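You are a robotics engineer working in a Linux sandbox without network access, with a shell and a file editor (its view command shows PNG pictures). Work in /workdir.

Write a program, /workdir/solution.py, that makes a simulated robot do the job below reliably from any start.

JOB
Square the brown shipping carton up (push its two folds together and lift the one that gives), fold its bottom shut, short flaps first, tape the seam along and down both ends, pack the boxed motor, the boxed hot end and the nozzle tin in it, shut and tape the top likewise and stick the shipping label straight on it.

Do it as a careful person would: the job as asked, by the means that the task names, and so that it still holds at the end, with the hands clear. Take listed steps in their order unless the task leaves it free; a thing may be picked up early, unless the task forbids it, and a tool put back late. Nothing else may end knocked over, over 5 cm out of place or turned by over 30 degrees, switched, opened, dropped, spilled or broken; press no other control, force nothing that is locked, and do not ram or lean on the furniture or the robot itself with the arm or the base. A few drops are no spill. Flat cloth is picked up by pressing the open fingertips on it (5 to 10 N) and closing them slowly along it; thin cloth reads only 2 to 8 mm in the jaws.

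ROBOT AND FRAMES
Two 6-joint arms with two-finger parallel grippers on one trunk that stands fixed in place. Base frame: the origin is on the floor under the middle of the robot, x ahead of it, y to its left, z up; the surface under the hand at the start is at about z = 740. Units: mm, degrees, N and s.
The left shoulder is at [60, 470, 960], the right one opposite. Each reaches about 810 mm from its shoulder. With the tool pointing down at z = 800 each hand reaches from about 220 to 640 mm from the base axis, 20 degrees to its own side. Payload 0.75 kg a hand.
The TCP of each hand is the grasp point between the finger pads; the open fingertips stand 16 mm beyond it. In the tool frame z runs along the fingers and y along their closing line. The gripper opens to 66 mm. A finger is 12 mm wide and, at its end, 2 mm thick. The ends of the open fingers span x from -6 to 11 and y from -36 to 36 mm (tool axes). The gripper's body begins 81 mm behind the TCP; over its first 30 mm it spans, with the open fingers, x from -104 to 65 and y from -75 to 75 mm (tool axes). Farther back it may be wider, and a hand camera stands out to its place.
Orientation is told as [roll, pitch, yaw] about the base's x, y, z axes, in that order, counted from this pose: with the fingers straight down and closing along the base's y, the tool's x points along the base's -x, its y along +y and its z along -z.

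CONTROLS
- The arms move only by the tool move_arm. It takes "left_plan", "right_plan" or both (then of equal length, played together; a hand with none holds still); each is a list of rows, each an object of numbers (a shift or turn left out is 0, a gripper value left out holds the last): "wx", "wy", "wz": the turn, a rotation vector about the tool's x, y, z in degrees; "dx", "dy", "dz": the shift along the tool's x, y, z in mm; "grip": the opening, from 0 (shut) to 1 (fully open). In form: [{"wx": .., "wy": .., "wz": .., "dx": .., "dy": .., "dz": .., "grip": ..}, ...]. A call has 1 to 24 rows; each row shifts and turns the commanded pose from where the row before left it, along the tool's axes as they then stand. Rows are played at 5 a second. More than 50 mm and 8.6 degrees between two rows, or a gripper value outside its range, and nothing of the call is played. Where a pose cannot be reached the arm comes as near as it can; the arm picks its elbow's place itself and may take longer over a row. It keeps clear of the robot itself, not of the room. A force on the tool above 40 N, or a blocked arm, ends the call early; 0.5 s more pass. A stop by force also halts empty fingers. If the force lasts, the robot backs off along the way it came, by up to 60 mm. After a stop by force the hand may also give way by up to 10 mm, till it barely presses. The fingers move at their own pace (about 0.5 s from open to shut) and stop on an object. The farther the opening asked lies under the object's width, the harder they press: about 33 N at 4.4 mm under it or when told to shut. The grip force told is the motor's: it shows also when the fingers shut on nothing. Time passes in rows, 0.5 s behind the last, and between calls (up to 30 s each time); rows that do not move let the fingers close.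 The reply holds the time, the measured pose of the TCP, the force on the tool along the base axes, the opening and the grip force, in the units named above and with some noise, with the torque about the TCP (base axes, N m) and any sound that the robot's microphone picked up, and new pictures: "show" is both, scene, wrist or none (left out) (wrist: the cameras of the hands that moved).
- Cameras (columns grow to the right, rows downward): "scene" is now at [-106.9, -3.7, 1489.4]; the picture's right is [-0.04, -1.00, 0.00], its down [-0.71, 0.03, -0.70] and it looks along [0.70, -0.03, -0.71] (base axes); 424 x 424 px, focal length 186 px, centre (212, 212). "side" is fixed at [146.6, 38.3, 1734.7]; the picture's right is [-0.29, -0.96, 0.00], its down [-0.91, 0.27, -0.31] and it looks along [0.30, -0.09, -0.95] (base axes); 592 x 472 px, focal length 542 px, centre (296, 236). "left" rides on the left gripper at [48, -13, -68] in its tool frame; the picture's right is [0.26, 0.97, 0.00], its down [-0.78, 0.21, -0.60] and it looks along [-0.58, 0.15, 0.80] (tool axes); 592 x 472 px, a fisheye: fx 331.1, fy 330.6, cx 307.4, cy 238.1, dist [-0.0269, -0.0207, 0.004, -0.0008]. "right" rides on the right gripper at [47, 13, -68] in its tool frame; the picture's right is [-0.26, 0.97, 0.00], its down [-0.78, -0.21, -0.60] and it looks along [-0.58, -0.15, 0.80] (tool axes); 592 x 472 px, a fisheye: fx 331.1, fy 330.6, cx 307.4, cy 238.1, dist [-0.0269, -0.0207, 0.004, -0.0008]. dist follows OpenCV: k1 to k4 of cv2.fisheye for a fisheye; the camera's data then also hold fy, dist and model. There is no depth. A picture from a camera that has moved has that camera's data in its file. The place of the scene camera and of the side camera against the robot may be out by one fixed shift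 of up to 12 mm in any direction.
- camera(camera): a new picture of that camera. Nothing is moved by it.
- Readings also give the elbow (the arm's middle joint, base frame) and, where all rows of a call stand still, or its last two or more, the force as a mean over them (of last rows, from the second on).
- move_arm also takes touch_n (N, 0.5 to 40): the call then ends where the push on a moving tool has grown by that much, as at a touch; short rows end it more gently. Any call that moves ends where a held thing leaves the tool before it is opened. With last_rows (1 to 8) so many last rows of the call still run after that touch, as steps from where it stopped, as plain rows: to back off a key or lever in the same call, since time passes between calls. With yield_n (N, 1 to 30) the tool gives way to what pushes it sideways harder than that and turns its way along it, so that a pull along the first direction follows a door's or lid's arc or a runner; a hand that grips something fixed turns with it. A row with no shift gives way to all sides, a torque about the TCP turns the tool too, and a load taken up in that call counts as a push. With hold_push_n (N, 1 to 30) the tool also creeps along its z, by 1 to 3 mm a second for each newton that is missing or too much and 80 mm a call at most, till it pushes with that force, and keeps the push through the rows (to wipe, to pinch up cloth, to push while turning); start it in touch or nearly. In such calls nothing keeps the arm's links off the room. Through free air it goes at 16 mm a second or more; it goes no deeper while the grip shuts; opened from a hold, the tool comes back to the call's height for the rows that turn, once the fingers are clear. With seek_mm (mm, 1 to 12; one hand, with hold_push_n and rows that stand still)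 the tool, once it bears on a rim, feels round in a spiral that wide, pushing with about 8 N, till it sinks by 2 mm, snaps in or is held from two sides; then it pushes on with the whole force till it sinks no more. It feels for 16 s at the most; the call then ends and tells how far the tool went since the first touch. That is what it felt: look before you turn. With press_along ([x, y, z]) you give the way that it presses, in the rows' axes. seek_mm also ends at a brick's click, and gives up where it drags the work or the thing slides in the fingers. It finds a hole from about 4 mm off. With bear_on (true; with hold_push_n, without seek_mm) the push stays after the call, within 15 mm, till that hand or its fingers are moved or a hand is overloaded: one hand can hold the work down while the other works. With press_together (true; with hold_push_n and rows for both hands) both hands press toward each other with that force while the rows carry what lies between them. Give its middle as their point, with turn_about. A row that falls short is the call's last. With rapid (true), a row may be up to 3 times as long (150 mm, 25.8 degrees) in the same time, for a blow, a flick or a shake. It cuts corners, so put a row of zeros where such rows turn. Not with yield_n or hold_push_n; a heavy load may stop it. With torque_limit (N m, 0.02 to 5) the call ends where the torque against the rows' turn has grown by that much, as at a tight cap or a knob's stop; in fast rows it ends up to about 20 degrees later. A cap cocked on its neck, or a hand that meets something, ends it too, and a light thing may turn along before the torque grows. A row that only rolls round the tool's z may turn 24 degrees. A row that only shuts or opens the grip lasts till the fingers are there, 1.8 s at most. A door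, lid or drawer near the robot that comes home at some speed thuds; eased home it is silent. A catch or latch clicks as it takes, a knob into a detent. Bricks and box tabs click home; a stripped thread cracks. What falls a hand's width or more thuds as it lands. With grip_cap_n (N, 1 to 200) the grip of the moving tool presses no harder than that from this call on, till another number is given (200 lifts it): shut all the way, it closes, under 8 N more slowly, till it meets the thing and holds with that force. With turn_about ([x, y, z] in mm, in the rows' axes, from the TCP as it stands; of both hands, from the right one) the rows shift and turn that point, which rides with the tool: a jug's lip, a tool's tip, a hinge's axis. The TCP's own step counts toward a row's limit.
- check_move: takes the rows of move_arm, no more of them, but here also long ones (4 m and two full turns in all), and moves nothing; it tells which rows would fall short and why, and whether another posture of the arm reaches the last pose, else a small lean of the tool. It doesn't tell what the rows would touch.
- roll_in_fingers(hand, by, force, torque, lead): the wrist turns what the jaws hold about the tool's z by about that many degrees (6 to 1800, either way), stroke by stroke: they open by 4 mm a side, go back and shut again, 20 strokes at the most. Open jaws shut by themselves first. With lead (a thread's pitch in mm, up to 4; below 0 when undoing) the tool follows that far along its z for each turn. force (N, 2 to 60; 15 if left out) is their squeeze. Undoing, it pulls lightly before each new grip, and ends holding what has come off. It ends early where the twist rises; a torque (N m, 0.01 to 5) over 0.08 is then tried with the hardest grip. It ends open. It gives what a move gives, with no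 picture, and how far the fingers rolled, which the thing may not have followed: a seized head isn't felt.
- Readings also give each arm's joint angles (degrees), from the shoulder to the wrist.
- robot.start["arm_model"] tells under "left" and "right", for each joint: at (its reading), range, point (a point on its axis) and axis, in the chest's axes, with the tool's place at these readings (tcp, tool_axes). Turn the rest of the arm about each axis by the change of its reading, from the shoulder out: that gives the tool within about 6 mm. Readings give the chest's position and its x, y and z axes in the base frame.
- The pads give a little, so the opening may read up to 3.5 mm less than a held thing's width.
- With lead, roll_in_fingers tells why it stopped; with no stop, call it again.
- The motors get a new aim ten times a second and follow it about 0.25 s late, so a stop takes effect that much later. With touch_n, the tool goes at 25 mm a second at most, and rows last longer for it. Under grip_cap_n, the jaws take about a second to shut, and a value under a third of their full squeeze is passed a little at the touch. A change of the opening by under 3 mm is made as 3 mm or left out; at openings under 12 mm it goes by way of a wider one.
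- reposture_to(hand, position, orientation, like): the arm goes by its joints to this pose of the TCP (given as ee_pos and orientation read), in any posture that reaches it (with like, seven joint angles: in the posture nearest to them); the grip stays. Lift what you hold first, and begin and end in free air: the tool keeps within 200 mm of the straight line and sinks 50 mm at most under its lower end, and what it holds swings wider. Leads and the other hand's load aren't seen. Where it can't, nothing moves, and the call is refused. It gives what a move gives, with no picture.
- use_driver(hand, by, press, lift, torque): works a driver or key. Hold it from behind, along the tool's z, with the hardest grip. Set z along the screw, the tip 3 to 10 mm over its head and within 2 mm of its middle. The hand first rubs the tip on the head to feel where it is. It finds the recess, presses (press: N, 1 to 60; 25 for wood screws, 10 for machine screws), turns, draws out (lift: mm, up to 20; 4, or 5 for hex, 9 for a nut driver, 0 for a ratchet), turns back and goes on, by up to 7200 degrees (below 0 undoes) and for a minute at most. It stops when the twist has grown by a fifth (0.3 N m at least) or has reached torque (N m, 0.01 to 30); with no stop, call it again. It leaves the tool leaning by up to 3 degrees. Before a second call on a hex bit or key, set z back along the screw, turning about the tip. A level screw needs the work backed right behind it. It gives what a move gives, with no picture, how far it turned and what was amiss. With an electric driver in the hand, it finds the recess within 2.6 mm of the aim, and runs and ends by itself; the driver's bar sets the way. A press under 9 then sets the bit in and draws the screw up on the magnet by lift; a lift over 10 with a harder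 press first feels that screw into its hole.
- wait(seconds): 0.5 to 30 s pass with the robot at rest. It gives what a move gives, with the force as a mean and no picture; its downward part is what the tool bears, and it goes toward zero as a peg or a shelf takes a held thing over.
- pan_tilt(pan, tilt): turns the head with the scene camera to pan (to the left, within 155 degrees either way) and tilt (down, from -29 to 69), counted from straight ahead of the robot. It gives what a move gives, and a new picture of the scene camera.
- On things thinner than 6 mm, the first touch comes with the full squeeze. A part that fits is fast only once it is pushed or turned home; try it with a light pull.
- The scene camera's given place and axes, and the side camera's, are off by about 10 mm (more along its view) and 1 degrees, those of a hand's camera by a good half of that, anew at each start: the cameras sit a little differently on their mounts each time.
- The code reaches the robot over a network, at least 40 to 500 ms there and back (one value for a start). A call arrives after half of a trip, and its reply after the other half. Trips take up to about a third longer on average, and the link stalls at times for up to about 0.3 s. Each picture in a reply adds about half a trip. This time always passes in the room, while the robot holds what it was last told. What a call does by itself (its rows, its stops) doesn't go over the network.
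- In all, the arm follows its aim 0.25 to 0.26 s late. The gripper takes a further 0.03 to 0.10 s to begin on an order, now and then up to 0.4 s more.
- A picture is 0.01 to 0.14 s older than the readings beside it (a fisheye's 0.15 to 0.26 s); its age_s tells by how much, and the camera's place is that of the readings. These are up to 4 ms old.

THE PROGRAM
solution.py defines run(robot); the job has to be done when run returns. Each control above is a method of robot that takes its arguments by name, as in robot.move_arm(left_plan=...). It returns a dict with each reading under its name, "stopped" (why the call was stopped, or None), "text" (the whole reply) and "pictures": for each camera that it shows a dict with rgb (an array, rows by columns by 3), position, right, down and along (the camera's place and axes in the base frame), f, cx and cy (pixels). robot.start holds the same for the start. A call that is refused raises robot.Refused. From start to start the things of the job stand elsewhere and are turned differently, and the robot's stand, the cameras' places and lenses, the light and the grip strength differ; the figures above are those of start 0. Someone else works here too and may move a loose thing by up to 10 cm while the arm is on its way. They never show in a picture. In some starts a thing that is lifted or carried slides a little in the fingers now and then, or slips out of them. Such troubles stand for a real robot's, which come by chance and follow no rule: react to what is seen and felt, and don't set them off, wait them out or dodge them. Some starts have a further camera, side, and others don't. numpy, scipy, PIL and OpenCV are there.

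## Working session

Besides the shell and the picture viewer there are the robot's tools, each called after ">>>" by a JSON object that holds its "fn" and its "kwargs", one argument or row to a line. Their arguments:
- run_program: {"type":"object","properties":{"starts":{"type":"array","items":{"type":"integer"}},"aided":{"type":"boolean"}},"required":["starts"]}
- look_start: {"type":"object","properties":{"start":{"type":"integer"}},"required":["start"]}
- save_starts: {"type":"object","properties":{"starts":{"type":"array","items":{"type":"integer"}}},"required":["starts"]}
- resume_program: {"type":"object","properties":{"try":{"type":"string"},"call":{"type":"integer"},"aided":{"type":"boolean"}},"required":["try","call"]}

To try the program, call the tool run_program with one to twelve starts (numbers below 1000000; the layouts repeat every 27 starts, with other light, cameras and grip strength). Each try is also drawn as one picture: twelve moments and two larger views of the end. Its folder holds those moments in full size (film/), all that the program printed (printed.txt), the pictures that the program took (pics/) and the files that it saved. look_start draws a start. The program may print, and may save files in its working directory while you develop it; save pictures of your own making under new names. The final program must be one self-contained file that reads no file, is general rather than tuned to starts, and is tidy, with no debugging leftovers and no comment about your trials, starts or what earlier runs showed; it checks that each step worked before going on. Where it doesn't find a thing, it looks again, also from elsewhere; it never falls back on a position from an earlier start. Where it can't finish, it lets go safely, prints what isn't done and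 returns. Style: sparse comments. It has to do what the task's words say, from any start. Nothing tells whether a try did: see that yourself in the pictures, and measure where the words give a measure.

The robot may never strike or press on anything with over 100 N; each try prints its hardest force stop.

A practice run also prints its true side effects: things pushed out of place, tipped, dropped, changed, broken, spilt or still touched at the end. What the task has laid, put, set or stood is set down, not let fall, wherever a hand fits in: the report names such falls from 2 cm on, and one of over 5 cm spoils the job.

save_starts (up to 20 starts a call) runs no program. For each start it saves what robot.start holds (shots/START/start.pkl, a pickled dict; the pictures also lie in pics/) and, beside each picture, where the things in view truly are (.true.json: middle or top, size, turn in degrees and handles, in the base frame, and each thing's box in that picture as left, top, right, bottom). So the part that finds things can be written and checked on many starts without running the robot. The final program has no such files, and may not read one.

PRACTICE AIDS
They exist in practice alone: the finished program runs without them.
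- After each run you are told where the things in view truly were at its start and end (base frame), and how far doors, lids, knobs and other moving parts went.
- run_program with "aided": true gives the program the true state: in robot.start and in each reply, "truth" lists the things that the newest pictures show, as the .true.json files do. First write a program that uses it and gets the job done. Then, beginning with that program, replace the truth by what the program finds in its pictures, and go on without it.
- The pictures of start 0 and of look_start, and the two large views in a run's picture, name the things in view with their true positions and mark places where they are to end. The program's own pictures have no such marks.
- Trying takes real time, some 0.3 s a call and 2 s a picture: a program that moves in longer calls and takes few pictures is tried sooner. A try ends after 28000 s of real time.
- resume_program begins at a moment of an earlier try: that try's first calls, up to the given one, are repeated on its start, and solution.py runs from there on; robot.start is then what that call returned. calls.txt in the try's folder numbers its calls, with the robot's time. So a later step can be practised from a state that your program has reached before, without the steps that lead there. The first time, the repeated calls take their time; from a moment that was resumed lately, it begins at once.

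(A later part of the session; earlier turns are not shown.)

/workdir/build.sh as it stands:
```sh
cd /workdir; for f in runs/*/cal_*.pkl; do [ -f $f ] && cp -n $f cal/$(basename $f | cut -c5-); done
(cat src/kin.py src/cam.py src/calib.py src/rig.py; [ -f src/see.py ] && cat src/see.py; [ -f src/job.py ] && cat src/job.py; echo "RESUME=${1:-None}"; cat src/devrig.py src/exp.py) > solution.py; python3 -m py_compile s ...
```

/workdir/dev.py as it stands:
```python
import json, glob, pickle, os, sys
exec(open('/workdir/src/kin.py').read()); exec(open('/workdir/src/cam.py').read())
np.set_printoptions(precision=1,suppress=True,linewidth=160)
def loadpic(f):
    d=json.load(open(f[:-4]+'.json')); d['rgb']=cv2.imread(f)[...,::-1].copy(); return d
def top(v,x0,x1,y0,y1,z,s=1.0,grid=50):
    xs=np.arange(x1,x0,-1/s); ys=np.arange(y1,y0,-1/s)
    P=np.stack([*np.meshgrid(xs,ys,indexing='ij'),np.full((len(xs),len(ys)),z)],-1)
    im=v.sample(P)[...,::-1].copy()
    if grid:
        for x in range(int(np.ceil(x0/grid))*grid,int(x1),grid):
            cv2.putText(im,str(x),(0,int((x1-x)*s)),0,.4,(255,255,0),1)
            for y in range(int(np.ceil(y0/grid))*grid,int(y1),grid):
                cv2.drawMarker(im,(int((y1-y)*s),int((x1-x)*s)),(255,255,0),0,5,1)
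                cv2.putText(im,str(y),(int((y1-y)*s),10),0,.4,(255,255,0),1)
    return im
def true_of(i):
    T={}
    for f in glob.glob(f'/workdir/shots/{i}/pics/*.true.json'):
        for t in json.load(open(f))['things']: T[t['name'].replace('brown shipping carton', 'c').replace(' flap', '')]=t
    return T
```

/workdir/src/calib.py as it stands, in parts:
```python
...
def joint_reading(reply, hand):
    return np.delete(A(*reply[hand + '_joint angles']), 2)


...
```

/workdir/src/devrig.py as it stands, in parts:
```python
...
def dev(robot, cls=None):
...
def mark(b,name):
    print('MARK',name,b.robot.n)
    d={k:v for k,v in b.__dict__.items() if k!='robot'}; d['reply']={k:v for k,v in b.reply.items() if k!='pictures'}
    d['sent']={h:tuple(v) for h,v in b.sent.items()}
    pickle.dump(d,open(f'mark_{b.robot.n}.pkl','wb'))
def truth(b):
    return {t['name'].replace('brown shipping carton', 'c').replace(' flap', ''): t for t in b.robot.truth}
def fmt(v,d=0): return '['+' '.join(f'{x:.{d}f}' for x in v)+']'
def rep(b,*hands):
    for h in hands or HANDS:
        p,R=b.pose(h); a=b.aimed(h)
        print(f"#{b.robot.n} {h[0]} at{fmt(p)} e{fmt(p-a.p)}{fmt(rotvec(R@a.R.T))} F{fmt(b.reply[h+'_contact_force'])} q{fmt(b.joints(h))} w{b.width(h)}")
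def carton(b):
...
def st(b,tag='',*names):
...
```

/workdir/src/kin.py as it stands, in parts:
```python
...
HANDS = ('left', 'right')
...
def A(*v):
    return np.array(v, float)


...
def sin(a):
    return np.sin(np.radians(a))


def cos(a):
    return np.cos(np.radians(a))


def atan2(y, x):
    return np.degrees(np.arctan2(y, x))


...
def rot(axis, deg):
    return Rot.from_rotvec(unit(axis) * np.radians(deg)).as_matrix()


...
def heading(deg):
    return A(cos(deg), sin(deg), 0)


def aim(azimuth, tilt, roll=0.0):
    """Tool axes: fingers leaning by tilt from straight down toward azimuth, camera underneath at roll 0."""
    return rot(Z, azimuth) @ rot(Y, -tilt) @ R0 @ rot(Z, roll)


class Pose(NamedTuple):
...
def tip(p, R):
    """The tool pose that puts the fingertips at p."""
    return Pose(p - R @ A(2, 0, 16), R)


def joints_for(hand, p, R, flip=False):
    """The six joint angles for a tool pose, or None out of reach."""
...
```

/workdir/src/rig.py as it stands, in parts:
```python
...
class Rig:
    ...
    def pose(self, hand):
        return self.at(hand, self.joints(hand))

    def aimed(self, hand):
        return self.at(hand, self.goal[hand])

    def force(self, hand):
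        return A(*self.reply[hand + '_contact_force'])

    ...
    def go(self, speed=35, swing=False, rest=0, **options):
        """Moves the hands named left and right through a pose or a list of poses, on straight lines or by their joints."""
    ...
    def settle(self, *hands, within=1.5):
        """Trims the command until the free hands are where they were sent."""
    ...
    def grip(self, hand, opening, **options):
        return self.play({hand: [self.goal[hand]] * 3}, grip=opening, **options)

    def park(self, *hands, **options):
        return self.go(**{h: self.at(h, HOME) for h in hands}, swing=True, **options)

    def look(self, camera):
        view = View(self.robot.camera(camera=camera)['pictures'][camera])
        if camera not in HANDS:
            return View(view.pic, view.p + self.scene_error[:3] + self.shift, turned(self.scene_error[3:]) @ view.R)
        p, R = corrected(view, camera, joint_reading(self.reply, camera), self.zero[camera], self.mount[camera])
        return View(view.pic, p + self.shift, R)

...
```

```bash
cd /workdir && cat src/kin.py src/cam.py src/rig.py
```

```text
import itertools
import time
from typing import NamedTuple

import cv2
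import numpy as np
from scipy.optimize import least_squares
from scipy.spatial.distance import cdist
from scipy.spatial.transform import Rotation as Rot

X, Y, Z = np.eye(3)
R0 = np.diag([-1.0, 1.0, -1.0])
HANDS = ('left', 'right')
SIDE = {'left': 1.0, 'right': -1.0}


def A(*v):
    return np.array(v, float)


def norm(v):
    return float(np.linalg.norm(v))


def unit(v):
    return np.asarray(v, float) / norm(v)


def units(v):
    return v / np.linalg.norm(v, axis=-1, keepdims=True)


def sin(a):
    return np.sin(np.radians(a))


def cos(a):
    return np.cos(np.radians(a))


def atan2(y, x):
    return np.degrees(np.arctan2(y, x))


def wrap(a, period=360.0):
    return (a + period / 2) % period - period / 2


def rot(axis, deg):
    return Rot.from_rotvec(unit(axis) * np.radians(deg)).as_matrix()


def rotvec(R):
    return np.degrees(Rot.from_matrix(R).as_rotvec())


def turned(w):
    return Rot.from_rotvec(np.radians(w)).as_matrix()


def frame(z, x):
    z = unit(z)
    x = unit(x - z * (x @ z))
    return np.column_stack([x, np.cross(z, x), z])


def heading(deg):
    return A(cos(deg), sin(deg), 0)


def aim(azimuth, tilt, roll=0.0):
    """Tool axes: fingers leaning by tilt from straight down toward azimuth, camera underneath at roll 0."""
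    return rot(Z, azimuth) @ rot(Y, -tilt) @ R0 @ rot(Z, roll)


class Pose(NamedTuple):
    p: np.ndarray
    R: np.ndarray

    def __add__(self, shift):
        return Pose(self.p + shift, self.R)

    def __sub__(self, shift):
        return Pose(self.p - shift, self.R)

    def about(self, centre, W):
        return Pose(centre + W @ (self.p - centre), W @ self.R)


def tip(p, R):
    """The tool pose that puts the fingertips at p."""
    return Pose(p - R @ A(2, 0, 16), R)


def joints_for(hand, p, R, flip=False):
    """The six joint angles for a tool pose, or None out of reach."""
    s = SIDE[hand]
    w = p - 199.7 * R[:, 2] - A(60, 470 * s, 960)
    d = norm(w)
    if not 60 < d < 605:
        return None
    az = atan2(w[1], w[0])
    q2 = atan2(norm(w[:2]), w[2]) - np.degrees(np.arccos((305.85 ** 2 + d * d - 9e4) / (611.7 * d))) - 11.23
    q3 = 191.23 - np.degrees(np.arccos((305.85 ** 2 + 9e4 - d * d) / (600 * 305.85)))
    M = (rot(Z, az) @ rot(Y, q2 + q3)).T @ R
    k = -1.0 if flip else 1.0
    q5 = k * np.degrees(np.arccos(np.clip(M[2, 2], -1, 1)))
    q4 = atan2(k * M[1, 2], k * M[0, 2])
    q6 = atan2(k * M[2, 1], -k * M[2, 0])
    return A(-s * az, q2, q3, -s * q4, q5, -s * q6)


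def chain(hand, q):
    """Points and axes of the six joints, then the tool's place and axes."""
    s = SIDE[hand]
    R = rot(Z, -s * q[0])
    shoulder, across = A(60, 470 * s, 960), R[:, 1]
    R = R @ rot(Y, q[1])
    elbow = shoulder + R @ A(59.55, 0, 300)
    R = R @ rot(Y, q[2])
    fore = R[:, 2]
    wrist = elbow + 300 * fore
    R = R @ rot(Z, -s * q[3])
    pitch = R[:, 1]
    R = R @ rot(Y, q[4]) @ rot(Z, -s * q[5])
    points = np.array([shoulder, shoulder, elbow, wrist, wrist, wrist])
    axes = np.array([-s * Z, across, across, -s * fore, pitch, -s * R[:, 2]])
    return points, axes, wrist + 199.7 * R[:, 2], R


class View:
    """A picture with its lens and its place."""

    def __init__(self, pic, position=None, axes=None):
        self.pic = pic
        self.rgb = np.asarray(pic['rgb'])
        self.p = np.array(pic['position'], float) if position is None else position
        self.R = frame(pic['along'], np.array(pic['right'], float)) if axes is None else axes
        self.f = A(pic['f'], pic.get('fy', pic['f']))
        self.c = A(pic['cx'], pic['cy']) - 0.5
        self.dist = pic.get('dist')

    def bend(self, t):
        k, s = self.dist, t * t
        return t * (1 + s * (k[0] + s * (k[1] + s * (k[2] + s * k[3]))))

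    def lens(self, q):
        if self.dist is None:
            return q[..., :2] / np.maximum(q[..., 2:], 1e-3) * self.f + self.c
        r = np.hypot(q[..., 0], q[..., 1]) + 1e-9
        return q[..., :2] * (self.bend(np.minimum(np.arctan2(r, q[..., 2]), 1.5)) / r)[..., None] * self.f + self.c

    def unlens(self, px):
        n = (np.asarray(px, float) - self.c) / self.f
        r = np.hypot(n[..., 0], n[..., 1]) + 1e-9
        t = np.arctan(r)
        if self.dist is not None:
            for _ in range(15):
                t = t + r - self.bend(t)
        return np.concatenate([n * (np.sin(t) / r)[..., None], np.cos(t)[..., None]], -1)

    def project(self, P):
        return self.lens((np.asarray(P, float) - self.p) @ self.R)

    def on_level(self, px, z):
        d = self.unlens(px) @ self.R.T
        return self.p + d * (z - self.p[2]) / d[..., 2:]

    def sample(self, P, image=None):
        px = self.project(P).astype(np.float32)
        return cv2.remap(self.rgb if image is None else image, px[..., 0], px[..., 1], cv2.INTER_LINEAR)


# ---------------------------------------------------------------- moving and looking

HOME = A(15, -25, 115, 0, 80, 10)
SURVEY = ((15, -25, 115, 0, 80, 10), (0, 35, 80, 70, 110, -30), (0, 15, 135, 100, 95, -65), (25, -20, 135, 80, 35, -120),
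          (45, 20, 60, -30, 90, -105), (70, 5, 130, -105, 55, -135), (60, -10, 125, -105, 35, -10), (65, 10, 125, -80, 50, 100),
          (35, 25, 45, 25, 100, 35), (-5, 20, 90, 45, 50, 140), (-5, 5, 125, 100, 35, 70))
LOW, HIGH = A(-170, -100, 15, -168, -100, -169), A(170, 69, 175, 168, 124, 169)


class Trouble(Exception):
    """A step that did not work."""


def solve(hand, pose):
    q = joints_for(hand, *pose)
    return q if q is not None and (LOW < q).all() and (q < HIGH).all() else None


def lag(hand, q, way):
    """How far the joints trail their command under gravity and friction."""
    points, axes, p, R = chain(hand, q)
    lever = (axes * np.cross(p - 90 * R[:, 2] - points, -Z)).sum(1) / 1000
    return way * (A(0.15, 0.3, 0.5, 0.32, 0.25, 0.3) + A(0, 0.6, 0, 0, 0, 0) * lever) - A(0, 1.7, 0.5, 5, 6, 0) * lever


class Rig:
    def __init__(self, robot):
        self.robot, self.reply = robot, robot.start
        self.zero, self.mount, self.way, self.trim = ({h: np.zeros(6) for h in HANDS} for _ in range(4))
        self.scene_error, self.masks, self.shift = np.zeros(6), {}, np.zeros(3)
        self.sent = {h: self.reading(h) for h in HANDS}
        self.goal = {h: self.joints(h) for h in HANDS}

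    def reading(self, hand):
        R = Rot.from_euler('xyz', self.reply[hand + '_orientation'], degrees=True).as_matrix() @ R0
        return Pose(A(*self.reply[hand + '_ee_pos']), R)

    def joints(self, hand):
        return joint_reading(self.reply, hand) + self.zero[hand]

    def at(self, hand, q):
        return Pose(*chain(hand, q)[2:]) + self.shift

    def pose(self, hand):
        return self.at(hand, self.joints(hand))

    def aimed(self, hand):
        return self.at(hand, self.goal[hand])

    def force(self, hand):
        return A(*self.reply[hand + '_contact_force'])

    def width(self, hand):
        return self.reply[hand + '_gripper_width']

    def play(self, paths, grip=None, show=None, **options):
        """Sends both hands' joint paths as rows; False if a call was stopped."""
        rows = {h: [] for h in paths}
        for qs in zip(*paths.values()):
            ends = {}
            for h, q in zip(paths, qs):
                self.way[h] = np.clip(self.way[h] + (q - self.goal[h]) / 0.15, -1, 1)
                self.goal[h] = q
                p, R = chain(h, q - self.zero[h] + self.trim[h] + lag(h, q, self.way[h]))[2:]
                ends[h] = p - self.sent[h].p, rotvec(self.sent[h].R.T @ R)
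            n = int(max(max(norm(d) / 49, norm(w) / 8.5) for d, w in ends.values())) + 1
            for h, (d, w) in ends.items():
                for _ in range(n):
                    p, R = self.sent[h]
                    row = dict(zip(('dx', 'dy', 'dz', 'wx', 'wy', 'wz'), map(float, np.append(d @ R, w) / n)))
                    rows[h].append(row if grip is None else dict(row, grip=float(grip)))
                    self.sent[h] = Pose(p + d / n, R @ turned(w / n))
        count = len(rows[next(iter(rows))])
        for i in range(0, count, 24):
            if show and i + 24 >= count:
                options['show'] = show
            self.reply = self.robot.move_arm(**{h + '_plan': r[i:i + 24] for h, r in rows.items()}, **options)
            if self.reply['stopped']:
                for h in paths:
                    self.sent[h], self.goal[h] = self.reading(h), self.joints(h)
                return False
        return True

    def go(self, speed=35, swing=False, rest=0, **options):
        """Moves the hands named left and right through a pose or a list of poses, on straight lines or by their joints."""
        routes = {h: options.pop(h) for h in HANDS if h in options}
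        routes = {h: [r] if isinstance(r, Pose) else r for h, r in routes.items()}
        paths = {h: [self.goal[h]] for h in routes}
        for poses in zip(*routes.values()):
            legs = {h: self.leg(h, paths[h][-1], pose, swing) for h, pose in zip(routes, poses)}
            n = 1
            for h, leg in legs.items():
                marks = [chain(h, leg(t))[2:] for t in np.linspace(0, 1, 5)]
                for (p0, Ra), (p1, Rb) in zip(marks, marks[1:]):
                    n = max(n, int(4 * max(norm(p1 - p0), 5.5 * norm(rotvec(Ra.T @ Rb))) / speed) + 1)
            for h, leg in legs.items():
                paths[h] += [leg(i / n) for i in range(1, n + 1)]
        if swing:
            self.trim.update({h: np.zeros(6) for h in routes})
        return self.play({h: path[1:] + path[-1:] * rest for h, path in paths.items()}, **options)

    def leg(self, hand, q0, pose, swing):
        def reach(target):
            q = solve(hand, target - self.shift)
            if q is None:
                raise Trouble(f'the {hand} hand cannot reach {target.p.round()}')
            return q

        if swing:
            q1 = reach(pose)
            return lambda t: q0 + (q1 - q0) * t
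        p, R = self.at(hand, q0)
        w = rotvec(R.T @ pose.R)
        return lambda t: reach(Pose(p + (pose.p - p) * t, R @ turned(w * t))) if t else q0

    def move(self, hand, *poses, **options):
        return self.go(**{hand: list(poses)}, **options)

    def settle(self, *hands, within=1.5):
        """Trims the command until the free hands are where they were sent."""
        for _ in range(3):
            off = [h for h in hands if norm(self.pose(h).p - self.aimed(h).p) > within]
            if not off:
                break
            for h in off:
                miss = self.goal[h] - self.joints(h)
                miss[np.abs(miss) < 0.12] = 0
                self.trim[h] = np.clip(self.trim[h] + miss * (miss * self.way[h] >= 0), -2, 2)
                self.way[h] = np.where(miss == 0, self.way[h], np.sign(miss))
            self.play({h: [self.goal[h]] for h in off})

    def touch_down(self, *hands, depth=20):
        """Lowers the hands in small steps until each bears on something."""
        free = {h: None for h in hands}
        for _ in range(depth // 3):
            self.go(**{h: self.aimed(h) - 3 * Z for h in free})
            for h in list(free):
                push = self.force(h)[2]
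                free[h] = push if free[h] is None else min(push, free[h] + 1)
                if push > free[h] + 6:
                    del free[h]
            if not free:
                return True
        return False

    def grip(self, hand, opening, **options):
        return self.play({hand: [self.goal[hand]] * 3}, grip=opening, **options)

    def park(self, *hands, **options):
        return self.go(**{h: self.at(h, HOME) for h in hands}, swing=True, **options)

    def look(self, camera):
        view = View(self.robot.camera(camera=camera)['pictures'][camera])
        if camera not in HANDS:
            return View(view.pic, view.p + self.scene_error[:3] + self.shift, turned(self.scene_error[3:]) @ view.R)
        p, R = corrected(view, camera, joint_reading(self.reply, camera), self.zero[camera], self.mount[camera])
        return View(view.pic, p + self.shift, R)

    def take_command(self):
        start = self.reply
        for h in HANDS:
            self.reply = self.robot.reposture_to(hand=h, position=start[h + '_ee_pos'], orientation=start[h + '_orientation'],
                                                 like=start[h + '_joint angles'])

    def survey(self):
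        """Looks at the bench from many postures and learns from that where the hands and cameras truly are."""
        shots = []
        for q in SURVEY:
            self.go(**{h: self.at(h, q) for h in HANDS}, swing=True, speed=42, rest=2, grip=1, show='wrist')
            shots += [(h, joint_reading(self.reply, h), View(self.reply['pictures'][h])) for h in HANDS]
        self.masks = {h: open_view([view.rgb for hand, _, view in shots if hand == h]) for h in HANDS}
        arms, self.scene_error, agreeing = calibrate(shots, self.look('scene'), self.masks)
        if agreeing < 500:
            raise Trouble('the cameras could not be calibrated')
        for h, (zero, mount) in arms.items():
            self.zero[h], self.mount[h], self.goal[h] = zero, mount, self.goal[h] + zero
```

>>> {"fn": "resume_program", "kwargs": {
  "try": "056_start0",
  "call": 140,
  "aided": true
}}

```text
start 0: the program ran to its end; ended at 409 s after 23 calls; force stops 0; side effects: none; picture: runs/057_start0/film.png
truly, at the start (base frame, mm): brown shipping carton middle [442.0, 99.0, 742.0], turned -83.0 degrees; boxed motor middle [524.0, 314.0, 775.0], turned -95.0 degrees; brown shipping carton inside top [398.0, 94.0, 818.0], turned -83.0 degrees; boxed hot end middle [433.0, 330.0, 769.0], turned -104.0 degrees; nozzle tin middle [344.0, 342.0, 766.0], turned -100.0 degrees; shipping label middle [396.0, -428.0, 829.0], turned -93.0 degrees; brown shipping carton back bottom flap middle [373.0, -61.0, 751.0], turned to 0.0 degrees (shut 90.0, open 0.0); brown shipping carton back wall middle [461.0, -50.0, 751.0], turned to 178.0 degrees (shut 90.0, open 0.0); brown shipping carton front bottom flap middle [354.0, 88.0, 742.0], turned to 0.0 degrees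 (shut 90.0, open 0.0); brown shipping carton left bottom flap middle [354.0, 123.0, 748.0], turned to 0.0 degrees (shut 90.0, open 0.0); brown shipping carton back top flap middle [550.0, -38.0, 751.0], turned to 0.0 degrees (shut 90.0, open 0.0); red tape gun middle [466.0, -283.0, 783.0], turned -1.0 degrees; order board middle [435.0, 330.0, 747.0], turned -100.0 degrees; brown shipping carton left wall middle [438.0, 134.0, 748.0], turned to 2.0 degrees (shut 90.0, open 0.0); brown shipping carton front top flap middle [531.0, 110.0, 742.0], turned to 0.0 degrees (shut 90.0, open 0.0); brown shipping carton left top flap middle [522.0, 145.0, 748.0], turned to 0.0 degrees (shut 90.0, open 0.0)
truly, at the end (base frame, mm): brown shipping carton middle [352.0, -82.0, 866.0], turned -49.0 degrees; boxed motor middle [524.0, 314.0, 775.0], turned -95.0 degrees; brown shipping carton inside top [410.0, -31.0, 911.0], turned -49.0 degrees; boxed hot end middle [433.0, 330.0, 769.0], turned -104.0 degrees; nozzle tin middle [344.0, 342.0, 766.0], turned -100.0 degrees; shipping label middle [396.0, -428.0, 829.0], turned -93.0 degrees; brown shipping carton back bottom flap middle [449.0, -6.0, 940.0], turned to 53.3 degrees (shut 90.0, open 0.0); brown shipping carton front bottom flap middle [375.0, -62.0, 940.0], turned to 53.3 degrees (shut 90.0, open 0.0); brown shipping carton right bottom flap middle [462.0, -88.0, 914.0], turned to 89.0 degrees (shut 90.0, open 0.0); brown shipping carton left bottom flap middle [363.0, 21.0, 913.0], turned to 89.9 degrees (shut 90.0, open 0.0); brown shipping carton back wall middle [472.0, 14.0, 866.0], turned to 92.6 degrees (shut 90.0, open 0.0); brown shipping carton left wall middle [339.0, 50.0, 866.0], turned to 87.4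 degrees (shut 90.0, open 0.0); brown shipping carton back top flap middle [472.0, 14.0, 778.0], turned to 0.8 degrees (shut 90.0, open 0.0); brown shipping carton front top flap middle [353.0, -81.0, 778.0], turned to 1.5 degrees (shut 90.0, open 0.0); brown shipping carton right top flap middle [486.0, -118.0, 782.0], turned to 0.7 degrees (shut 90.0, open 0.0); brown shipping carton left top flap middle [339.0, 51.0, 782.0], turned to -0.7 degrees (shut 90.0, open 0.0)
truly, parts that move: brown shipping carton back bottom flap turns from 90 (shut) to 0 (open) degrees: 0 at the start, -1.4 to 90.3 on the way, 53.3 at the end; brown shipping carton back wall turns from 90 (shut) to 0 (open) degrees: 178 at the start, 90.5 to 178 on the way, 92.6 at the end; brown shipping carton front bottom flap turns from 90 (shut) to 0 (open) degrees: 0 at the start, -2.1 to 90.3 on the way, 53.3 at the end; brown shipping carton left bottom flap turns from 90 (shut) to 0 (open) degrees: 0 at the start, 0 to 156 on the way, 89.9 at the end; brown shipping carton back top flap turns from 90 (shut) to 0 (open) degrees: 0 at the start, -1.4 to 1.1 on the way, 0.8 at the end; brown shipping carton left wall turns from 90 (shut) to 0 (open) degrees: 2 at the start, 2 to 89.4 on the way, 87.4 at the end; brown shipping carton front top flap turns from 90 (shut) to 0 (open) degrees: 0 at the start, 0 to 5.7 on the way, 1.5 at the end; brown shipping carton left top flap turns from 90 (shut) to 0 (open) degrees: 0 at the start, -0.7 to 0 on the way, -0.7 at the end
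 T  fb=-2 lb=123 rb=126 a=87 c[417 -32 866] l-47/0 hz-1.00
 T 150 fb=-2 lb=137 rb=138 a=87 c[416 -32 866] l-47/0 hz-1.00
#145 l at[368 40 901] e[4 -0 8][-1 -1 1] F[-6 10 0] q[60 40 60 -15 82 106] w0.0
#145 r at[478 -82 903] e[-6 9 10][1 -1 0] F[-4 -2 3] q[43 36 68 1 60 -0] w0.0
 T 170 fb=-2 lb=156 rb=150 a=87 c[414 -30 866] l-48/0 hz-1.00
#146 l at[358 50 891] e[4 -1 4][-1 -1 1] F[10 -17 2] q[60 38 66 -15 80 107] w0.0
#146 r at[480 -84 898] e[-14 16 10][1 -0 1] F[-4 3 5] q[42 36 68 1 60 -2] w0.0
 T 185 fb=-2 lb=155 rb=152 a=88 c[410 -23 866] l-48/0 hz-1.00
#147 l at[354 58 891] e[8 -1 4][-1 -1 2] F[13 -21 -0] q[60 35 70 -15 77 109] w0.0
#147 r at[475 -80 897] e[-25 29 10][2 1 2] F[-10 3 4] q[42 36 68 2 60 -3] w0.0
 T 200 fb=-2 lb=155 rb=151 a=89 c[405 -16 866] l-49/0 hz-1.00
#148 l at[350 66 892] e[11 -1 3][-2 -1 2] F[16 -23 -0] q[60 33 73 -15 76 110] w0.0
#148 r at[470 -73 897] e[-38 43 8][2 1 3] F[-11 8 2] q[43 36 68 4 61 -4] w0.0
 T  lb=96 rb=97 a=87 c[412 -35 866] l-49/-0 hz-1.00
MARK short 151
 T 10 bb=4 fb=4 lb=93 rb=93 a=87 c[414 -33 866] l-49/0 hz-1.00
 T 30 bb=10 fb=19 lb=93 rb=93 a=87 c[416 -33 866] l-49/0 hz-1.00
 T 50 bb=20 fb=36 lb=93 rb=93 a=87 c[415 -33 866] l-49/0 hz-1.00
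 T 70 bb=41 fb=55 ft=2 lb=93 rb=93 a=87 c[414 -34 866] l-49/0 hz-1.00
 T 90 bb=71 fb=75 ft=5 lb=90 rb=89 a=88 c[411 -36 866] l-49/0 hz-1.00
 T 105 bb=88 fb=90 ft=6 lb=90 rb=90 a=89 c[409 -36 866] l-49/0 hz-1.00
#159 l at[426 -4 932] e[9 3 15][-2 -1 2] F[4 -1 8] q[43 31 80 48 43 105] w0.0
#159 r at[409 -60 932] e[-1 3 15][2 -0 -0] F[2 0 7] q[36 27 88 53 55 87] w0.0
#160 l at[419 -7 930] e[2 -1 13][-1 -0 1] F[-1 0 10] q[43 31 80 49 43 105] w0.0
#160 r at[411 -62 931] e[2 1 13][2 -0 -1] F[-1 -0 7] q[35 27 89 53 55 87] w0.0
 T  bb=90 fb=90 ft=4 lb=90 rb=90 a=89 c[411 -34 866] l-49/0 hz-1.00
MARK long 160
 T  bb=53 fb=53 lb=90 rb=89 a=87 c[412 -34 866] l-49/0 hz-1.00
 T  bb=53 fb=53 lb=90 rb=89 a=87 c[412 -34 866] l-49/0 hz-1.00
```

View /workdir/runs/057_start0/film.png

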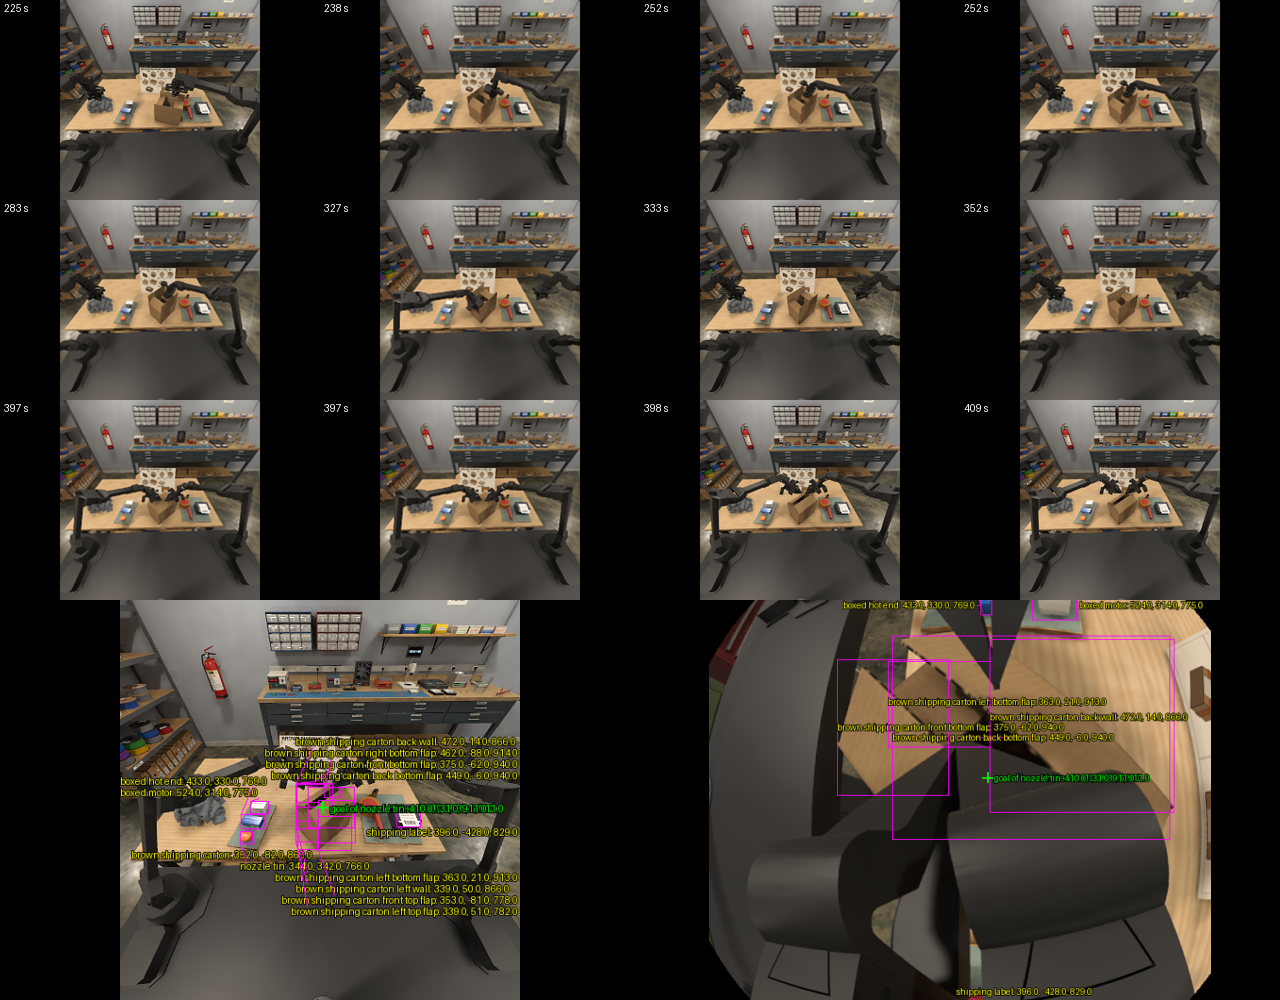

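```bash
cd /workdir; cp src/exp.py src/exp_fold.py; ls runs/057_start0 runs/057_start0/film; cat t15.py; cat dry.py
```

```text
runs/057_start0:
calls.txt
film
film.png
mark_151.pkl
mark_160.pkl
pics
printed.txt
solution.py

runs/057_start0/film:
00_225s.png
01_238s.png
02_252s.png
03_252s.png
04_283s.png
05_327s.png
06_333s.png
07_352s.png
08_397s.png
09_397s.png
10_398s.png
11_409s.png
from solution import *
def gunpose(P,d,n,t,g=55,roll=180):
    gx=-Z*cos(n)+d*sin(n); gy=-Z*sin(n)-d*cos(n); G=np.column_stack([gx,gy,np.cross(gx,gy)])
    return Pose(P-G@A(242-g,-26,0),G@aim(0,t,roll))
def margin(h,pose):
    q=joints_for(h,*pose)
    if q is None: return -99
    w=pose.p-199.7*pose.R[:,2]
    return min(q[2]-25,160-q[2],69-q[1],168-abs(q[3]),q[4]-12,122-q[4],169-abs(q[5]),max(w[0]-230,w[2]-865)/3)
if __name__=='__main__':
  for t in (0,15,30,45,65):
    res=[]
    for az in range(60,300,10):
        for cx in (390,420,450,480,510):
            for cy in (-80,-40,0,40):
                d=heading(az); m=99
                for top in (919,847):
                    c=A(cx,cy,top)
                    for s,z,n in ((-135,-60,0),(-130,25,0),(0,12,-20),(110,12,-50),(135,-60,-50),(135,-60,-20)):
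                        m=min(m,margin('right',gunpose(c+s*d+z*Z,d,n,t)))
                res.append((round(m),az,cx,cy))
    res.sort(reverse=True)
    print(t,res[:3],[r for r in res if r[3]==0][:3],[r for r in res if r[3]==-40][:2],[r for r in res if r[1]==100][:2])
import sys, os, pickle, numpy as np
os.makedirs('/tmp/dry',exist_ok=True); os.chdir('/tmp/dry'); sys.path.insert(0,'/workdir')
import solution as S
start=pickle.load(open('/workdir/shots/0/start.pkl','rb'))
class Fake:
    Refused=Exception; start=start
    def camera(s,camera): return start
    def wait(s,**k): return start
def play(self,paths,grip=None,show=None,**o):
    for h,qs in paths.items():
        for q in qs:
            pts=S.chain(h,q)[0]; w=pts[3]
            if (w[0]<230 and w[2]<861) or q[2]<20 or abs(q[4])<12 or np.abs(q-self.goal[h]).max()>25: print('WARN',h,S.fmt(w),S.fmt(q))
            self.goal[h]=q
        self.reply=dict(self.reply); self.reply[h+'_joint angles']=np.insert(q-self.zero[h],2,0)
        if len(sys.argv)>1: print(h,S.fmt(self.aimed(h).p),S.fmt(q))
    return True
S.carton=lambda b:(S.A(414,-34,866),S.heading(-47),S.heading(43),-S.Z,90)
S.Rig.play=play; S.st=S.rep=S.mark=lambda *a,**k:None
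S.run(Fake()); print('dry ok')
```

```bash
cd /workdir && ls -lt v | head -30; cat t14.py; cat mont.py last.sh; python3 - <<'E'
import json
t=json.load(open('shots/0/pics/000_scene.true.json')) if __import__('os').path.exists('shots/0/pics/000_scene.true.json') else None
import glob
print(glob.glob('shots/0/**',recursive=True))
for f in glob.glob('shots/0/**/*scene*.true.json',recursive=True):
    for x in json.load(open(f)) if isinstance(json.load(open(f)),list) else json.load(open(f))['things']:
        if 'gun' in x['name'] or 'label' in x['name'] or 'inside' in x['name'] or 'tin' in x['name']: print(x)
E
```

```text
total 28840
-rw-r--r-- 1 agent agent  175467 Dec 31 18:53 a.jpg
-rw-r--r-- 1 agent agent  815499 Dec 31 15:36 m_023_start5032.pkl
-rw-r--r-- 1 agent agent  895691 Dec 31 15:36 m_023_start1.pkl
-rw-r--r-- 1 agent agent  776139 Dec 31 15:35 m_023_start0.pkl
-rw-r--r-- 1 agent agent     536 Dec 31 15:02 cal_023_start5032.pkl
-rw-r--r-- 1 agent agent     536 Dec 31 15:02 cal_023_start1.pkl
-rw-r--r-- 1 agent agent     536 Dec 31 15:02 cal_023_start0.pkl
-rw-r--r-- 1 agent agent  182566 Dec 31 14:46 O.pkl
-rw-r--r-- 1 agent agent  195335 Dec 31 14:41 S.pkl
-rw-r--r-- 1 agent agent 1908365 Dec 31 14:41 ba2.pkl
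-rw-r--r-- 1 agent agent 1717613 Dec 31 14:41 ba1.pkl
-rw-r--r-- 1 agent agent 1718453 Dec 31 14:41 ba0.pkl
-rw-r--r-- 1 agent agent 6888240 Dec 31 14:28 E2.npy
-rw-r--r-- 1 agent agent 5170832 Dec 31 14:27 E1.npy
-rw-r--r-- 1 agent agent 4767528 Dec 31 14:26 E0.npy
-rw-r--r-- 1 agent agent 1721504 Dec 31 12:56 b.png
-rw-r--r-- 1 agent agent 2560076 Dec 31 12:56 a.png
from dev import *
import solution as S
st=pickle.load(open('runs/055_start0/mark_135.pkl','rb'))
def cv(f,h='right'):
    v=View(loadpic(f)); R0_=v.R@frame(A(-.58,-.15*(1 if h=='right' else -1),.8),A(-.26*(1 if h=='right' else -1),.97,0)).T
    p0=v.p-R0_@A(47,-13*SIDE[h],-68); q=joints_for(h,p0,R0_)
    p,R=S.corrected(v,h,q,st['zero'][h],st['mount'][h]); return View(v.pic,p+st['shift'],R)
if __name__=='__main__':
    ims=[top(cv(f'runs/055_start0/pics/{n}_right.png'),520,660,-380,-250,809,4,20) for n in (158,160,164)]
    cv2.imwrite('v/a.jpg',(np.hstack(ims)/255)**.6*255)
import sys, cv2, numpy as np, os
# mont.py out cols scale files...
out, cols, sc = sys.argv[1], int(sys.argv[2]), float(sys.argv[3])
ims=[]
for f in sys.argv[4:]:
    im=cv2.imread(f); im=cv2.resize(im,None,fx=sc,fy=sc,interpolation=cv2.INTER_CUBIC if sc>1 else cv2.INTER_AREA)
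    cv2.putText(im,os.path.basename(f)[:-4],(3,14),0,0.5,(0,255,255),1); ims.append(im)
H=max(i.shape[0] for i in ims); W=max(i.shape[1] for i in ims)
rows=(len(ims)+cols-1)//cols
M=np.zeros((rows*H,cols*W,3),np.uint8)
for k,im in enumerate(ims): M[k//cols*H:k//cols*H+im.shape[0],k%cols*W:k%cols*W+im.shape[1]]=im
cv2.imwrite(out,M)
D=$(ls -d /workdir/runs/* | tail -1); echo $D; sed 's/\.0\b//g' $D/printed.txt | grep -v '^ *$' | cut -c1-${W:-150} | tail -${N:-70}; python3 /workdir/mont.py /workdir/v/a.jpg ${C:-3} ${S:-1} $(ls $D/pics/*.png | grep -v 000_ | tail -${P:-9})
['shots/0/', 'shots/0/start.pkl', 'shots/0/pics', 'shots/0/pics/000_scene.png', 'shots/0/pics/000_left.json', 'shots/0/pics/000_left.png', 'shots/0/pics/000_side.true.json', 'shots/0/pics/000_scene.json', 'shots/0/pics/000_scene.true.json', 'shots/0/pics/000_right.true.json', 'shots/0/pics/000_right.png', 'shots/0/pics/000_left.true.json', 'shots/0/pics/000_side.json', 'shots/0/pics/000_right.json', 'shots/0/pics/000_side.png']
{'name': 'brown shipping carton inside', 'top': [398.0, 94.0, 818.0], 'size': [208.0, 138.0], 'yaw': -83.0}
{'name': 'nozzle tin', 'centre': [344.0, 342.0, 766.0], 'size': [53.0, 53.0, 24.0], 'yaw': -100.0, 'tilt': 0, 'foot_top_z': [754.0, 778.0], 'box': [127, 245, 140, 258]}
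{'name': 'shipping label', 'centre': [396.0, -428.0, 829.0], 'size': [76.0, 114.0, 0.0], 'yaw': -93.0, 'tilt': 0, 'foot_top_z': [828.0, 830.0], 'box': [293, 220, 318, 240]}
{'name': 'red tape gun', 'centre': [466.0, -283.0, 783.0], 'size': [307.0, 125.0, 58.0], 'yaw': -1.0, 'tilt': 0, 'foot_top_z': [754.0, 812.0], 'handles': [[372.0, -298.0, 783.0]], 'box': [252, 200, 281, 254]}
```

```bash
cd /workdir && ls runs/055_start0/pics/*.png; python3 t14.py; cp v/a.jpg v/g.jpg; python3 mont.py v/a.jpg 3 0.8 $(ls runs/055_start0/pics/*_right.png | grep -v 000_ | tail -6)
```

```text
runs/055_start0/pics/155_scene.png
runs/055_start0/pics/156_scene.png
runs/055_start0/pics/158_right.png
runs/055_start0/pics/160_right.png
runs/055_start0/pics/164_right.png
runs/055_start0/pics/174_scene.png[ WARN:0@0.389] global loadsave.cpp:1063 imwrite_ Unsupported depth image for selected encoder is fallbacked to CV_8U.
```

View /workdir/v/a.jpg

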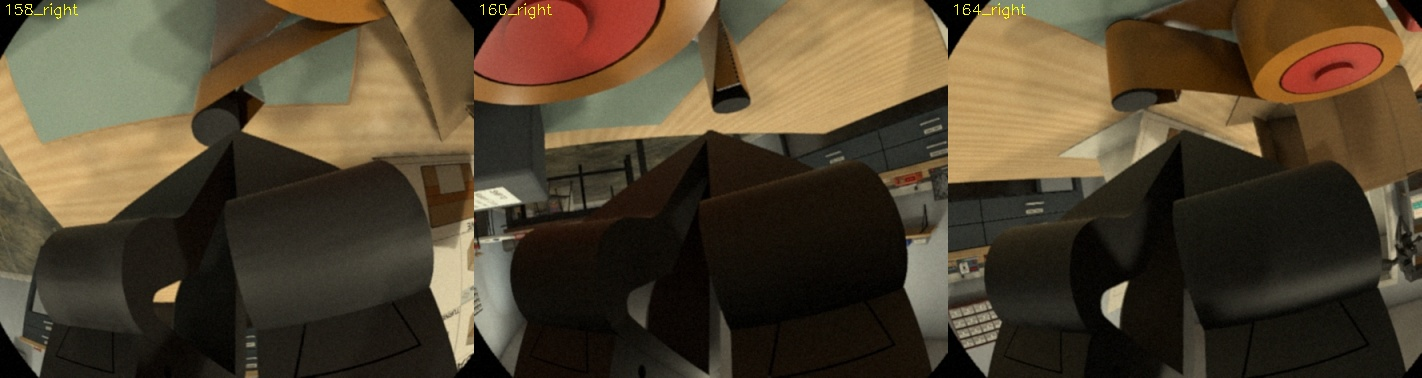

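View /workdir/v/g.jpg

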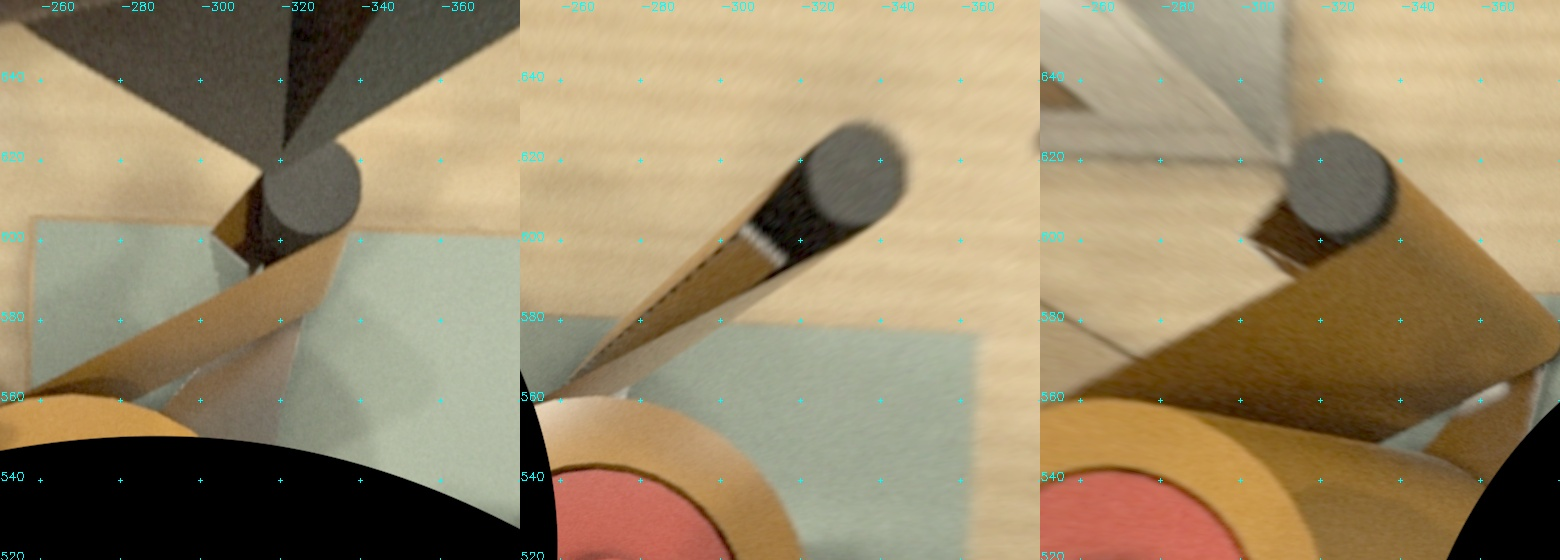

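```bash
cd /workdir && cat >> src/devrig.py <<'E'
def gunstate(b):
    T=truth(b)
    if 'red tape gun' not in T: return print(' gun ?')
    g=T['red tape gun']; p,R=b.pose('right'); c=(A(*g['centre'])-p)@R
    if not g.get('handles'): return print(' gun c',fmt(c,1))
    h=(A(*g['handles'][0])-p)@R; v=c-h
    print(' gun h',fmt(h,1),'t %.1f skew %.1f'%(atan2(v[2],v[0]),atan2(v[1],np.hypot(v[0],v[2]))+10))
LOG=[]
def logq(b):
    LOG.append({h:(joints_for(h,*b.sent[h]),joint_reading(b.reply,h),b.force(h),A(*b.reply[h+'_ft_torque'])) for h in HANDS})
    pickle.dump(LOG,open('log.pkl','wb'))
E
cat > src/exp.py <<'E'
GT,GX,DEEP=42,48,12
def held(P,G,t=GT):
    R=G@aim(0,t,180); return Pose(P-G@A(242-GX,-26,0)+DEEP*R[:,2],R)
def gunframe(d,n):
    gx=-Z*cos(n)+d*sin(n); gy=-Z*sin(n)-d*cos(n); return np.column_stack([gx,gy,np.cross(gx,gy)])
def run(robot):
    b=dev(robot); b.look('scene')
    b.go(**{h:b.aimed(h)+95*Z for h in HANDS}); b.park(*HANDS,grip=.72); b.look('scene')
    g=truth(b).get('red tape gun',dict(yaw=-1,handles=[[372,-298,783]])); G=rot(Z,g['yaw']); P=A(*g['handles'][0])+G@A(242,-26,0)
    take=held(P,G)
    b.go(right=take+130*Z,swing=True); b.go(right=take+30*Z); b.settle('right'); b.go(right=take,speed=10); b.settle('right'); rep(b,'right'); gunstate(b)
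    b.grip('right',0); rep(b,'right'); gunstate(b); b.look('right')
    b.go(right=take+40*Z,speed=8); rep(b,'right'); gunstate(b)
    b.go(right=take+280*Z,speed=20); rep(b,'right'); gunstate(b)
    c,l,w,h,a=carton(b); az=atan2(l[1],l[0]); l=heading(az); w=np.cross(Z,l); c[2]=919.5; d=-l
    b.go(right=held(c-230*d-20*Z,gunframe(d,0)),swing=True,speed=25); rep(b,'right'); gunstate(b)
    mark(b,'gun')
    hold=tip(c+50*d,aim(az,35))
    b.go(left=hold+90*Z,swing=True); b.go(left=hold+50*Z); b.settle('left'); logq(b)
    for z in (30,15,0,-10,-20,-30):
        b.go(left=hold+z*Z,speed=6); rep(b,'left'); st(b,z); logq(b)
    b.go(right=held(c-150*d-55*Z,gunframe(d,0)),speed=15); b.settle('right'); rep(b,'right'); gunstate(b)
    b.look('left'); b.look('scene'); b.look('side'); b.look('right')
    mark(b,'ready')
E
sh build.sh "('057_start0',160)"; sed -i 's/S.st=S.rep=S.mark=/S.Rig.settle=S.logq=S.gunstate=S.st=S.rep=S.mark=/' dry.py; python3 dry.py 1
```

```text
left [417 -6 1013] [43 27 70 39 55 119]
right [409 -63 1013] [36 22 79 45 65 100]
left [313 402 1055] [15 -25 115 0 80 10]
right [313 -402 1055] [15 -25 115 0 80 10]
right [428 -299 904] [36 2 130 -64 27 -89]
right [428 -299 804] [36 19 134 -108 25 -41]
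right [428 -299 774] [36 25 133 -118 28 -29]
right [428 -299 774] [36 25 133 -118 28 -29]
right [428 -299 814] [36 17 134 -104 25 -45]
right [428 -299 1054] [36 -12 113 -33 48 -127]
right [595 -215 1085] [20 19 71 24 47 -33]
left [375 8 1024] [58 18 79 -8 49 14]
left [375 8 984] [58 19 85 -9 42 16]
left [375 8 964] [58 20 87 -10 39 17]
left [375 8 949] [58 21 89 -11 36 18]
left [375 8 934] [58 22 90 -11 34 18]
left [375 8 924] [58 23 91 -12 32 19]
left [375 8 914] [58 24 92 -12 31 20]
left [375 8 904] [58 24 92 -13 29 20]
right [541 -157 1050] [30 14 85 17 35 -23]
dry ok
```

>>> {"fn": "resume_program", "kwargs": {
  "try": "057_start0",
  "call": 160,
  "aided": true
}}

```text
start 0: the program crashed; ended at 421 s after 15 calls; force stops 0; side effects: ct gun is still touched; picture: runs/058_start0/film.png
truly, at the start (base frame, mm): brown shipping carton middle [442.0, 99.0, 742.0], turned -83.0 degrees; boxed motor middle [524.0, 314.0, 775.0], turned -95.0 degrees; brown shipping carton inside top [398.0, 94.0, 818.0], turned -83.0 degrees; boxed hot end middle [433.0, 330.0, 769.0], turned -104.0 degrees; nozzle tin middle [344.0, 342.0, 766.0], turned -100.0 degrees; shipping label middle [396.0, -428.0, 829.0], turned -93.0 degrees; brown shipping carton back bottom flap middle [373.0, -61.0, 751.0], turned to 0.0 degrees (shut 90.0, open 0.0); brown shipping carton back wall middle [461.0, -50.0, 751.0], turned to 178.0 degrees (shut 90.0, open 0.0); brown shipping carton front bottom flap middle [354.0, 88.0, 742.0], turned to 0.0 degrees (shut 90.0, open 0.0); brown shipping carton left bottom flap middle [354.0, 123.0, 748.0], turned to 0.0 degrees (shut 90.0, open 0.0); brown shipping carton back top flap middle [550.0, -38.0, 751.0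], turned to 0.0 degrees (shut 90.0, open 0.0); red tape gun middle [466.0, -283.0, 783.0], turned -1.0 degrees; order board middle [435.0, 330.0, 747.0], turned -100.0 degrees; brown shipping carton left wall middle [438.0, 134.0, 748.0], turned to 2.0 degrees (shut 90.0, open 0.0); brown shipping carton front top flap middle [531.0, 110.0, 742.0], turned to 0.0 degrees (shut 90.0, open 0.0); brown shipping carton left top flap middle [522.0, 145.0, 748.0], turned to 0.0 degrees (shut 90.0, open 0.0)
truly, at the end (base frame, mm): brown shipping carton middle [352.0, -82.0, 866.0], turned -49.0 degrees; boxed motor middle [524.0, 314.0, 775.0], turned -95.0 degrees; brown shipping carton inside top [410.0, -32.0, 911.0], turned -49.0 degrees; boxed hot end middle [433.0, 330.0, 769.0], turned -104.0 degrees; nozzle tin middle [344.0, 342.0, 766.0], turned -100.0 degrees; shipping label middle [396.0, -428.0, 829.0], turned -93.0 degrees; red tape gun middle [473.0, -293.0, 1049.0], turned -3.0 degrees; brown shipping carton right bottom flap middle [462.0, -89.0, 914.0], turned to 88.9 degrees (shut 90.0, open 0.0); brown shipping carton right wall middle [486.0, -119.0, 866.0], turned to 87.4 degrees (shut 90.0, open 0.0); brown shipping carton front bottom flap middle [375.0, -62.0, 940.0], turned to 53.3 degrees (shut 90.0, open 0.0); label feeder middle [422.0, -429.0, 791.0], turned -93.0 degrees; packing tool board middle [464.0, -364.0, 747.0], turned -93.0 degrees; brown shipping carton back bottom flap middle [449.0, -6.0, 940.0], turned to 53.3 degrees (shut 90.0, open 0.0); brown shipping carton right top flap middle [485.0, -118.0, 782.0], turned to 0.7 degrees (shut 90.0, open 0.0); order board middle [435.0, 330.0, 747.0], turned -100.0 degrees; brown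 shipping carton front top flap middle [353.0, -81.0, 778.0], turned to 1.6 degrees (shut 90.0, open 0.0)
truly, parts that move: brown shipping carton back bottom flap turns from 90 (shut) to 0 (open) degrees: 0 at the start, -1.4 to 90.3 on the way, 53.3 at the end; brown shipping carton back wall turns from 90 (shut) to 0 (open) degrees: 178 at the start, 90.5 to 178 on the way, 92.6 at the end; brown shipping carton front bottom flap turns from 90 (shut) to 0 (open) degrees: 0 at the start, -2.1 to 90.3 on the way, 53.3 at the end; brown shipping carton left bottom flap turns from 90 (shut) to 0 (open) degrees: 0 at the start, 0 to 156 on the way, 89.9 at the end; brown shipping carton back top flap turns from 90 (shut) to 0 (open) degrees: 0 at the start, -1.4 to 1.1 on the way, 0.8 at the end; brown shipping carton left wall turns from 90 (shut) to 0 (open) degrees: 2 at the start, 2 to 89.4 on the way, 87.4 at the end; brown shipping carton front top flap turns from 90 (shut) to 0 (open) degrees: 0 at the start, 0 to 5.7 on the way, 1.6 at the end; brown shipping carton left top flap turns from 90 (shut) to 0 (open) degrees: 0 at the start, -0.7 to 0 on the way, -0.7 at the end
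#171 r at[428 -299 774] e[-0 -0 0][0 -0 0] F[-4 -3 5] q[36 25 134 -119 27 -28] w47.8
 gun h [-35.5 -0.6 -43.6] t 42.1 skew 0.1
#172 r at[428 -297 775] e[0 2 1][0 -0 1] F[-6 -3 4] q[37 25 133 -119 27 -28] w22.0
 gun h [-36.3 5.3 -43.6] t 42.3 skew -0.7
#174 r at[424 -301 807] e[-4 -2 -8][-0 1 1] F[5 4 -11] q[36 18 134 -104 24 -45] w22.0
 gun h [-27.8 3.9 -47.2] t 50.6 skew 1.1
#175 r at[429 -305 1046] e[1 -6 -8][-1 1 -1] F[3 0 -10] q[36 -11 114 -34 48 -127] w21.8
 gun h [-25.4 2.1 -45.8] t 50.5 skew 1.0
Traceback (most recent call last):
  File "solution.py", line 542, in run
    c,l,w,h,a=carton(b); az=atan2(l[1],l[0]); l=heading(az); w=np.cross(Z,l); c[2]=919.5; d=-l
              ~~~~~~^^^
  File "solution.py", line 502, in carton
    h = -unit(next(T[n]['axis'] for n in ('c left wall','c back wall') if n in T))
              ~~~~^^^^^^^^^^^^^^^^^^^^^^^^^^^^^^^^^^^^^^^^^^^^^^^^^^^^^^^^^^^^^^^
StopIteration
```

```bash
cd /workdir && cat >> src/devrig.py <<'E'
def run(robot):
    b=dev(robot,globals().get('Job'))
    try: exp(b)
    finally: mark(b,'end')
E
python3 - <<'E'
s=open('/workdir/src/exp.py').read()
s=s.replace("def run(robot):\n    b=dev(robot); b.look","def exp(b):\n    b.look").replace("gunstate(b); b.look('right')\n","gunstate(b)\n")
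s=s.replace("gunframe(d,0))","gunframe(d,0),50.5)").replace("b.look('left'); b.look('scene'); b.look('side'); b.look('right')\n    mark(b,'ready')","b.look('left'); b.look('side'); b.look('right'); b.look('scene')")
open('/workdir/src/exp.py','w').write(s)
E
sh build.sh "('057_start0',160)"; python3 dry.py
```

```text
dry ok
```

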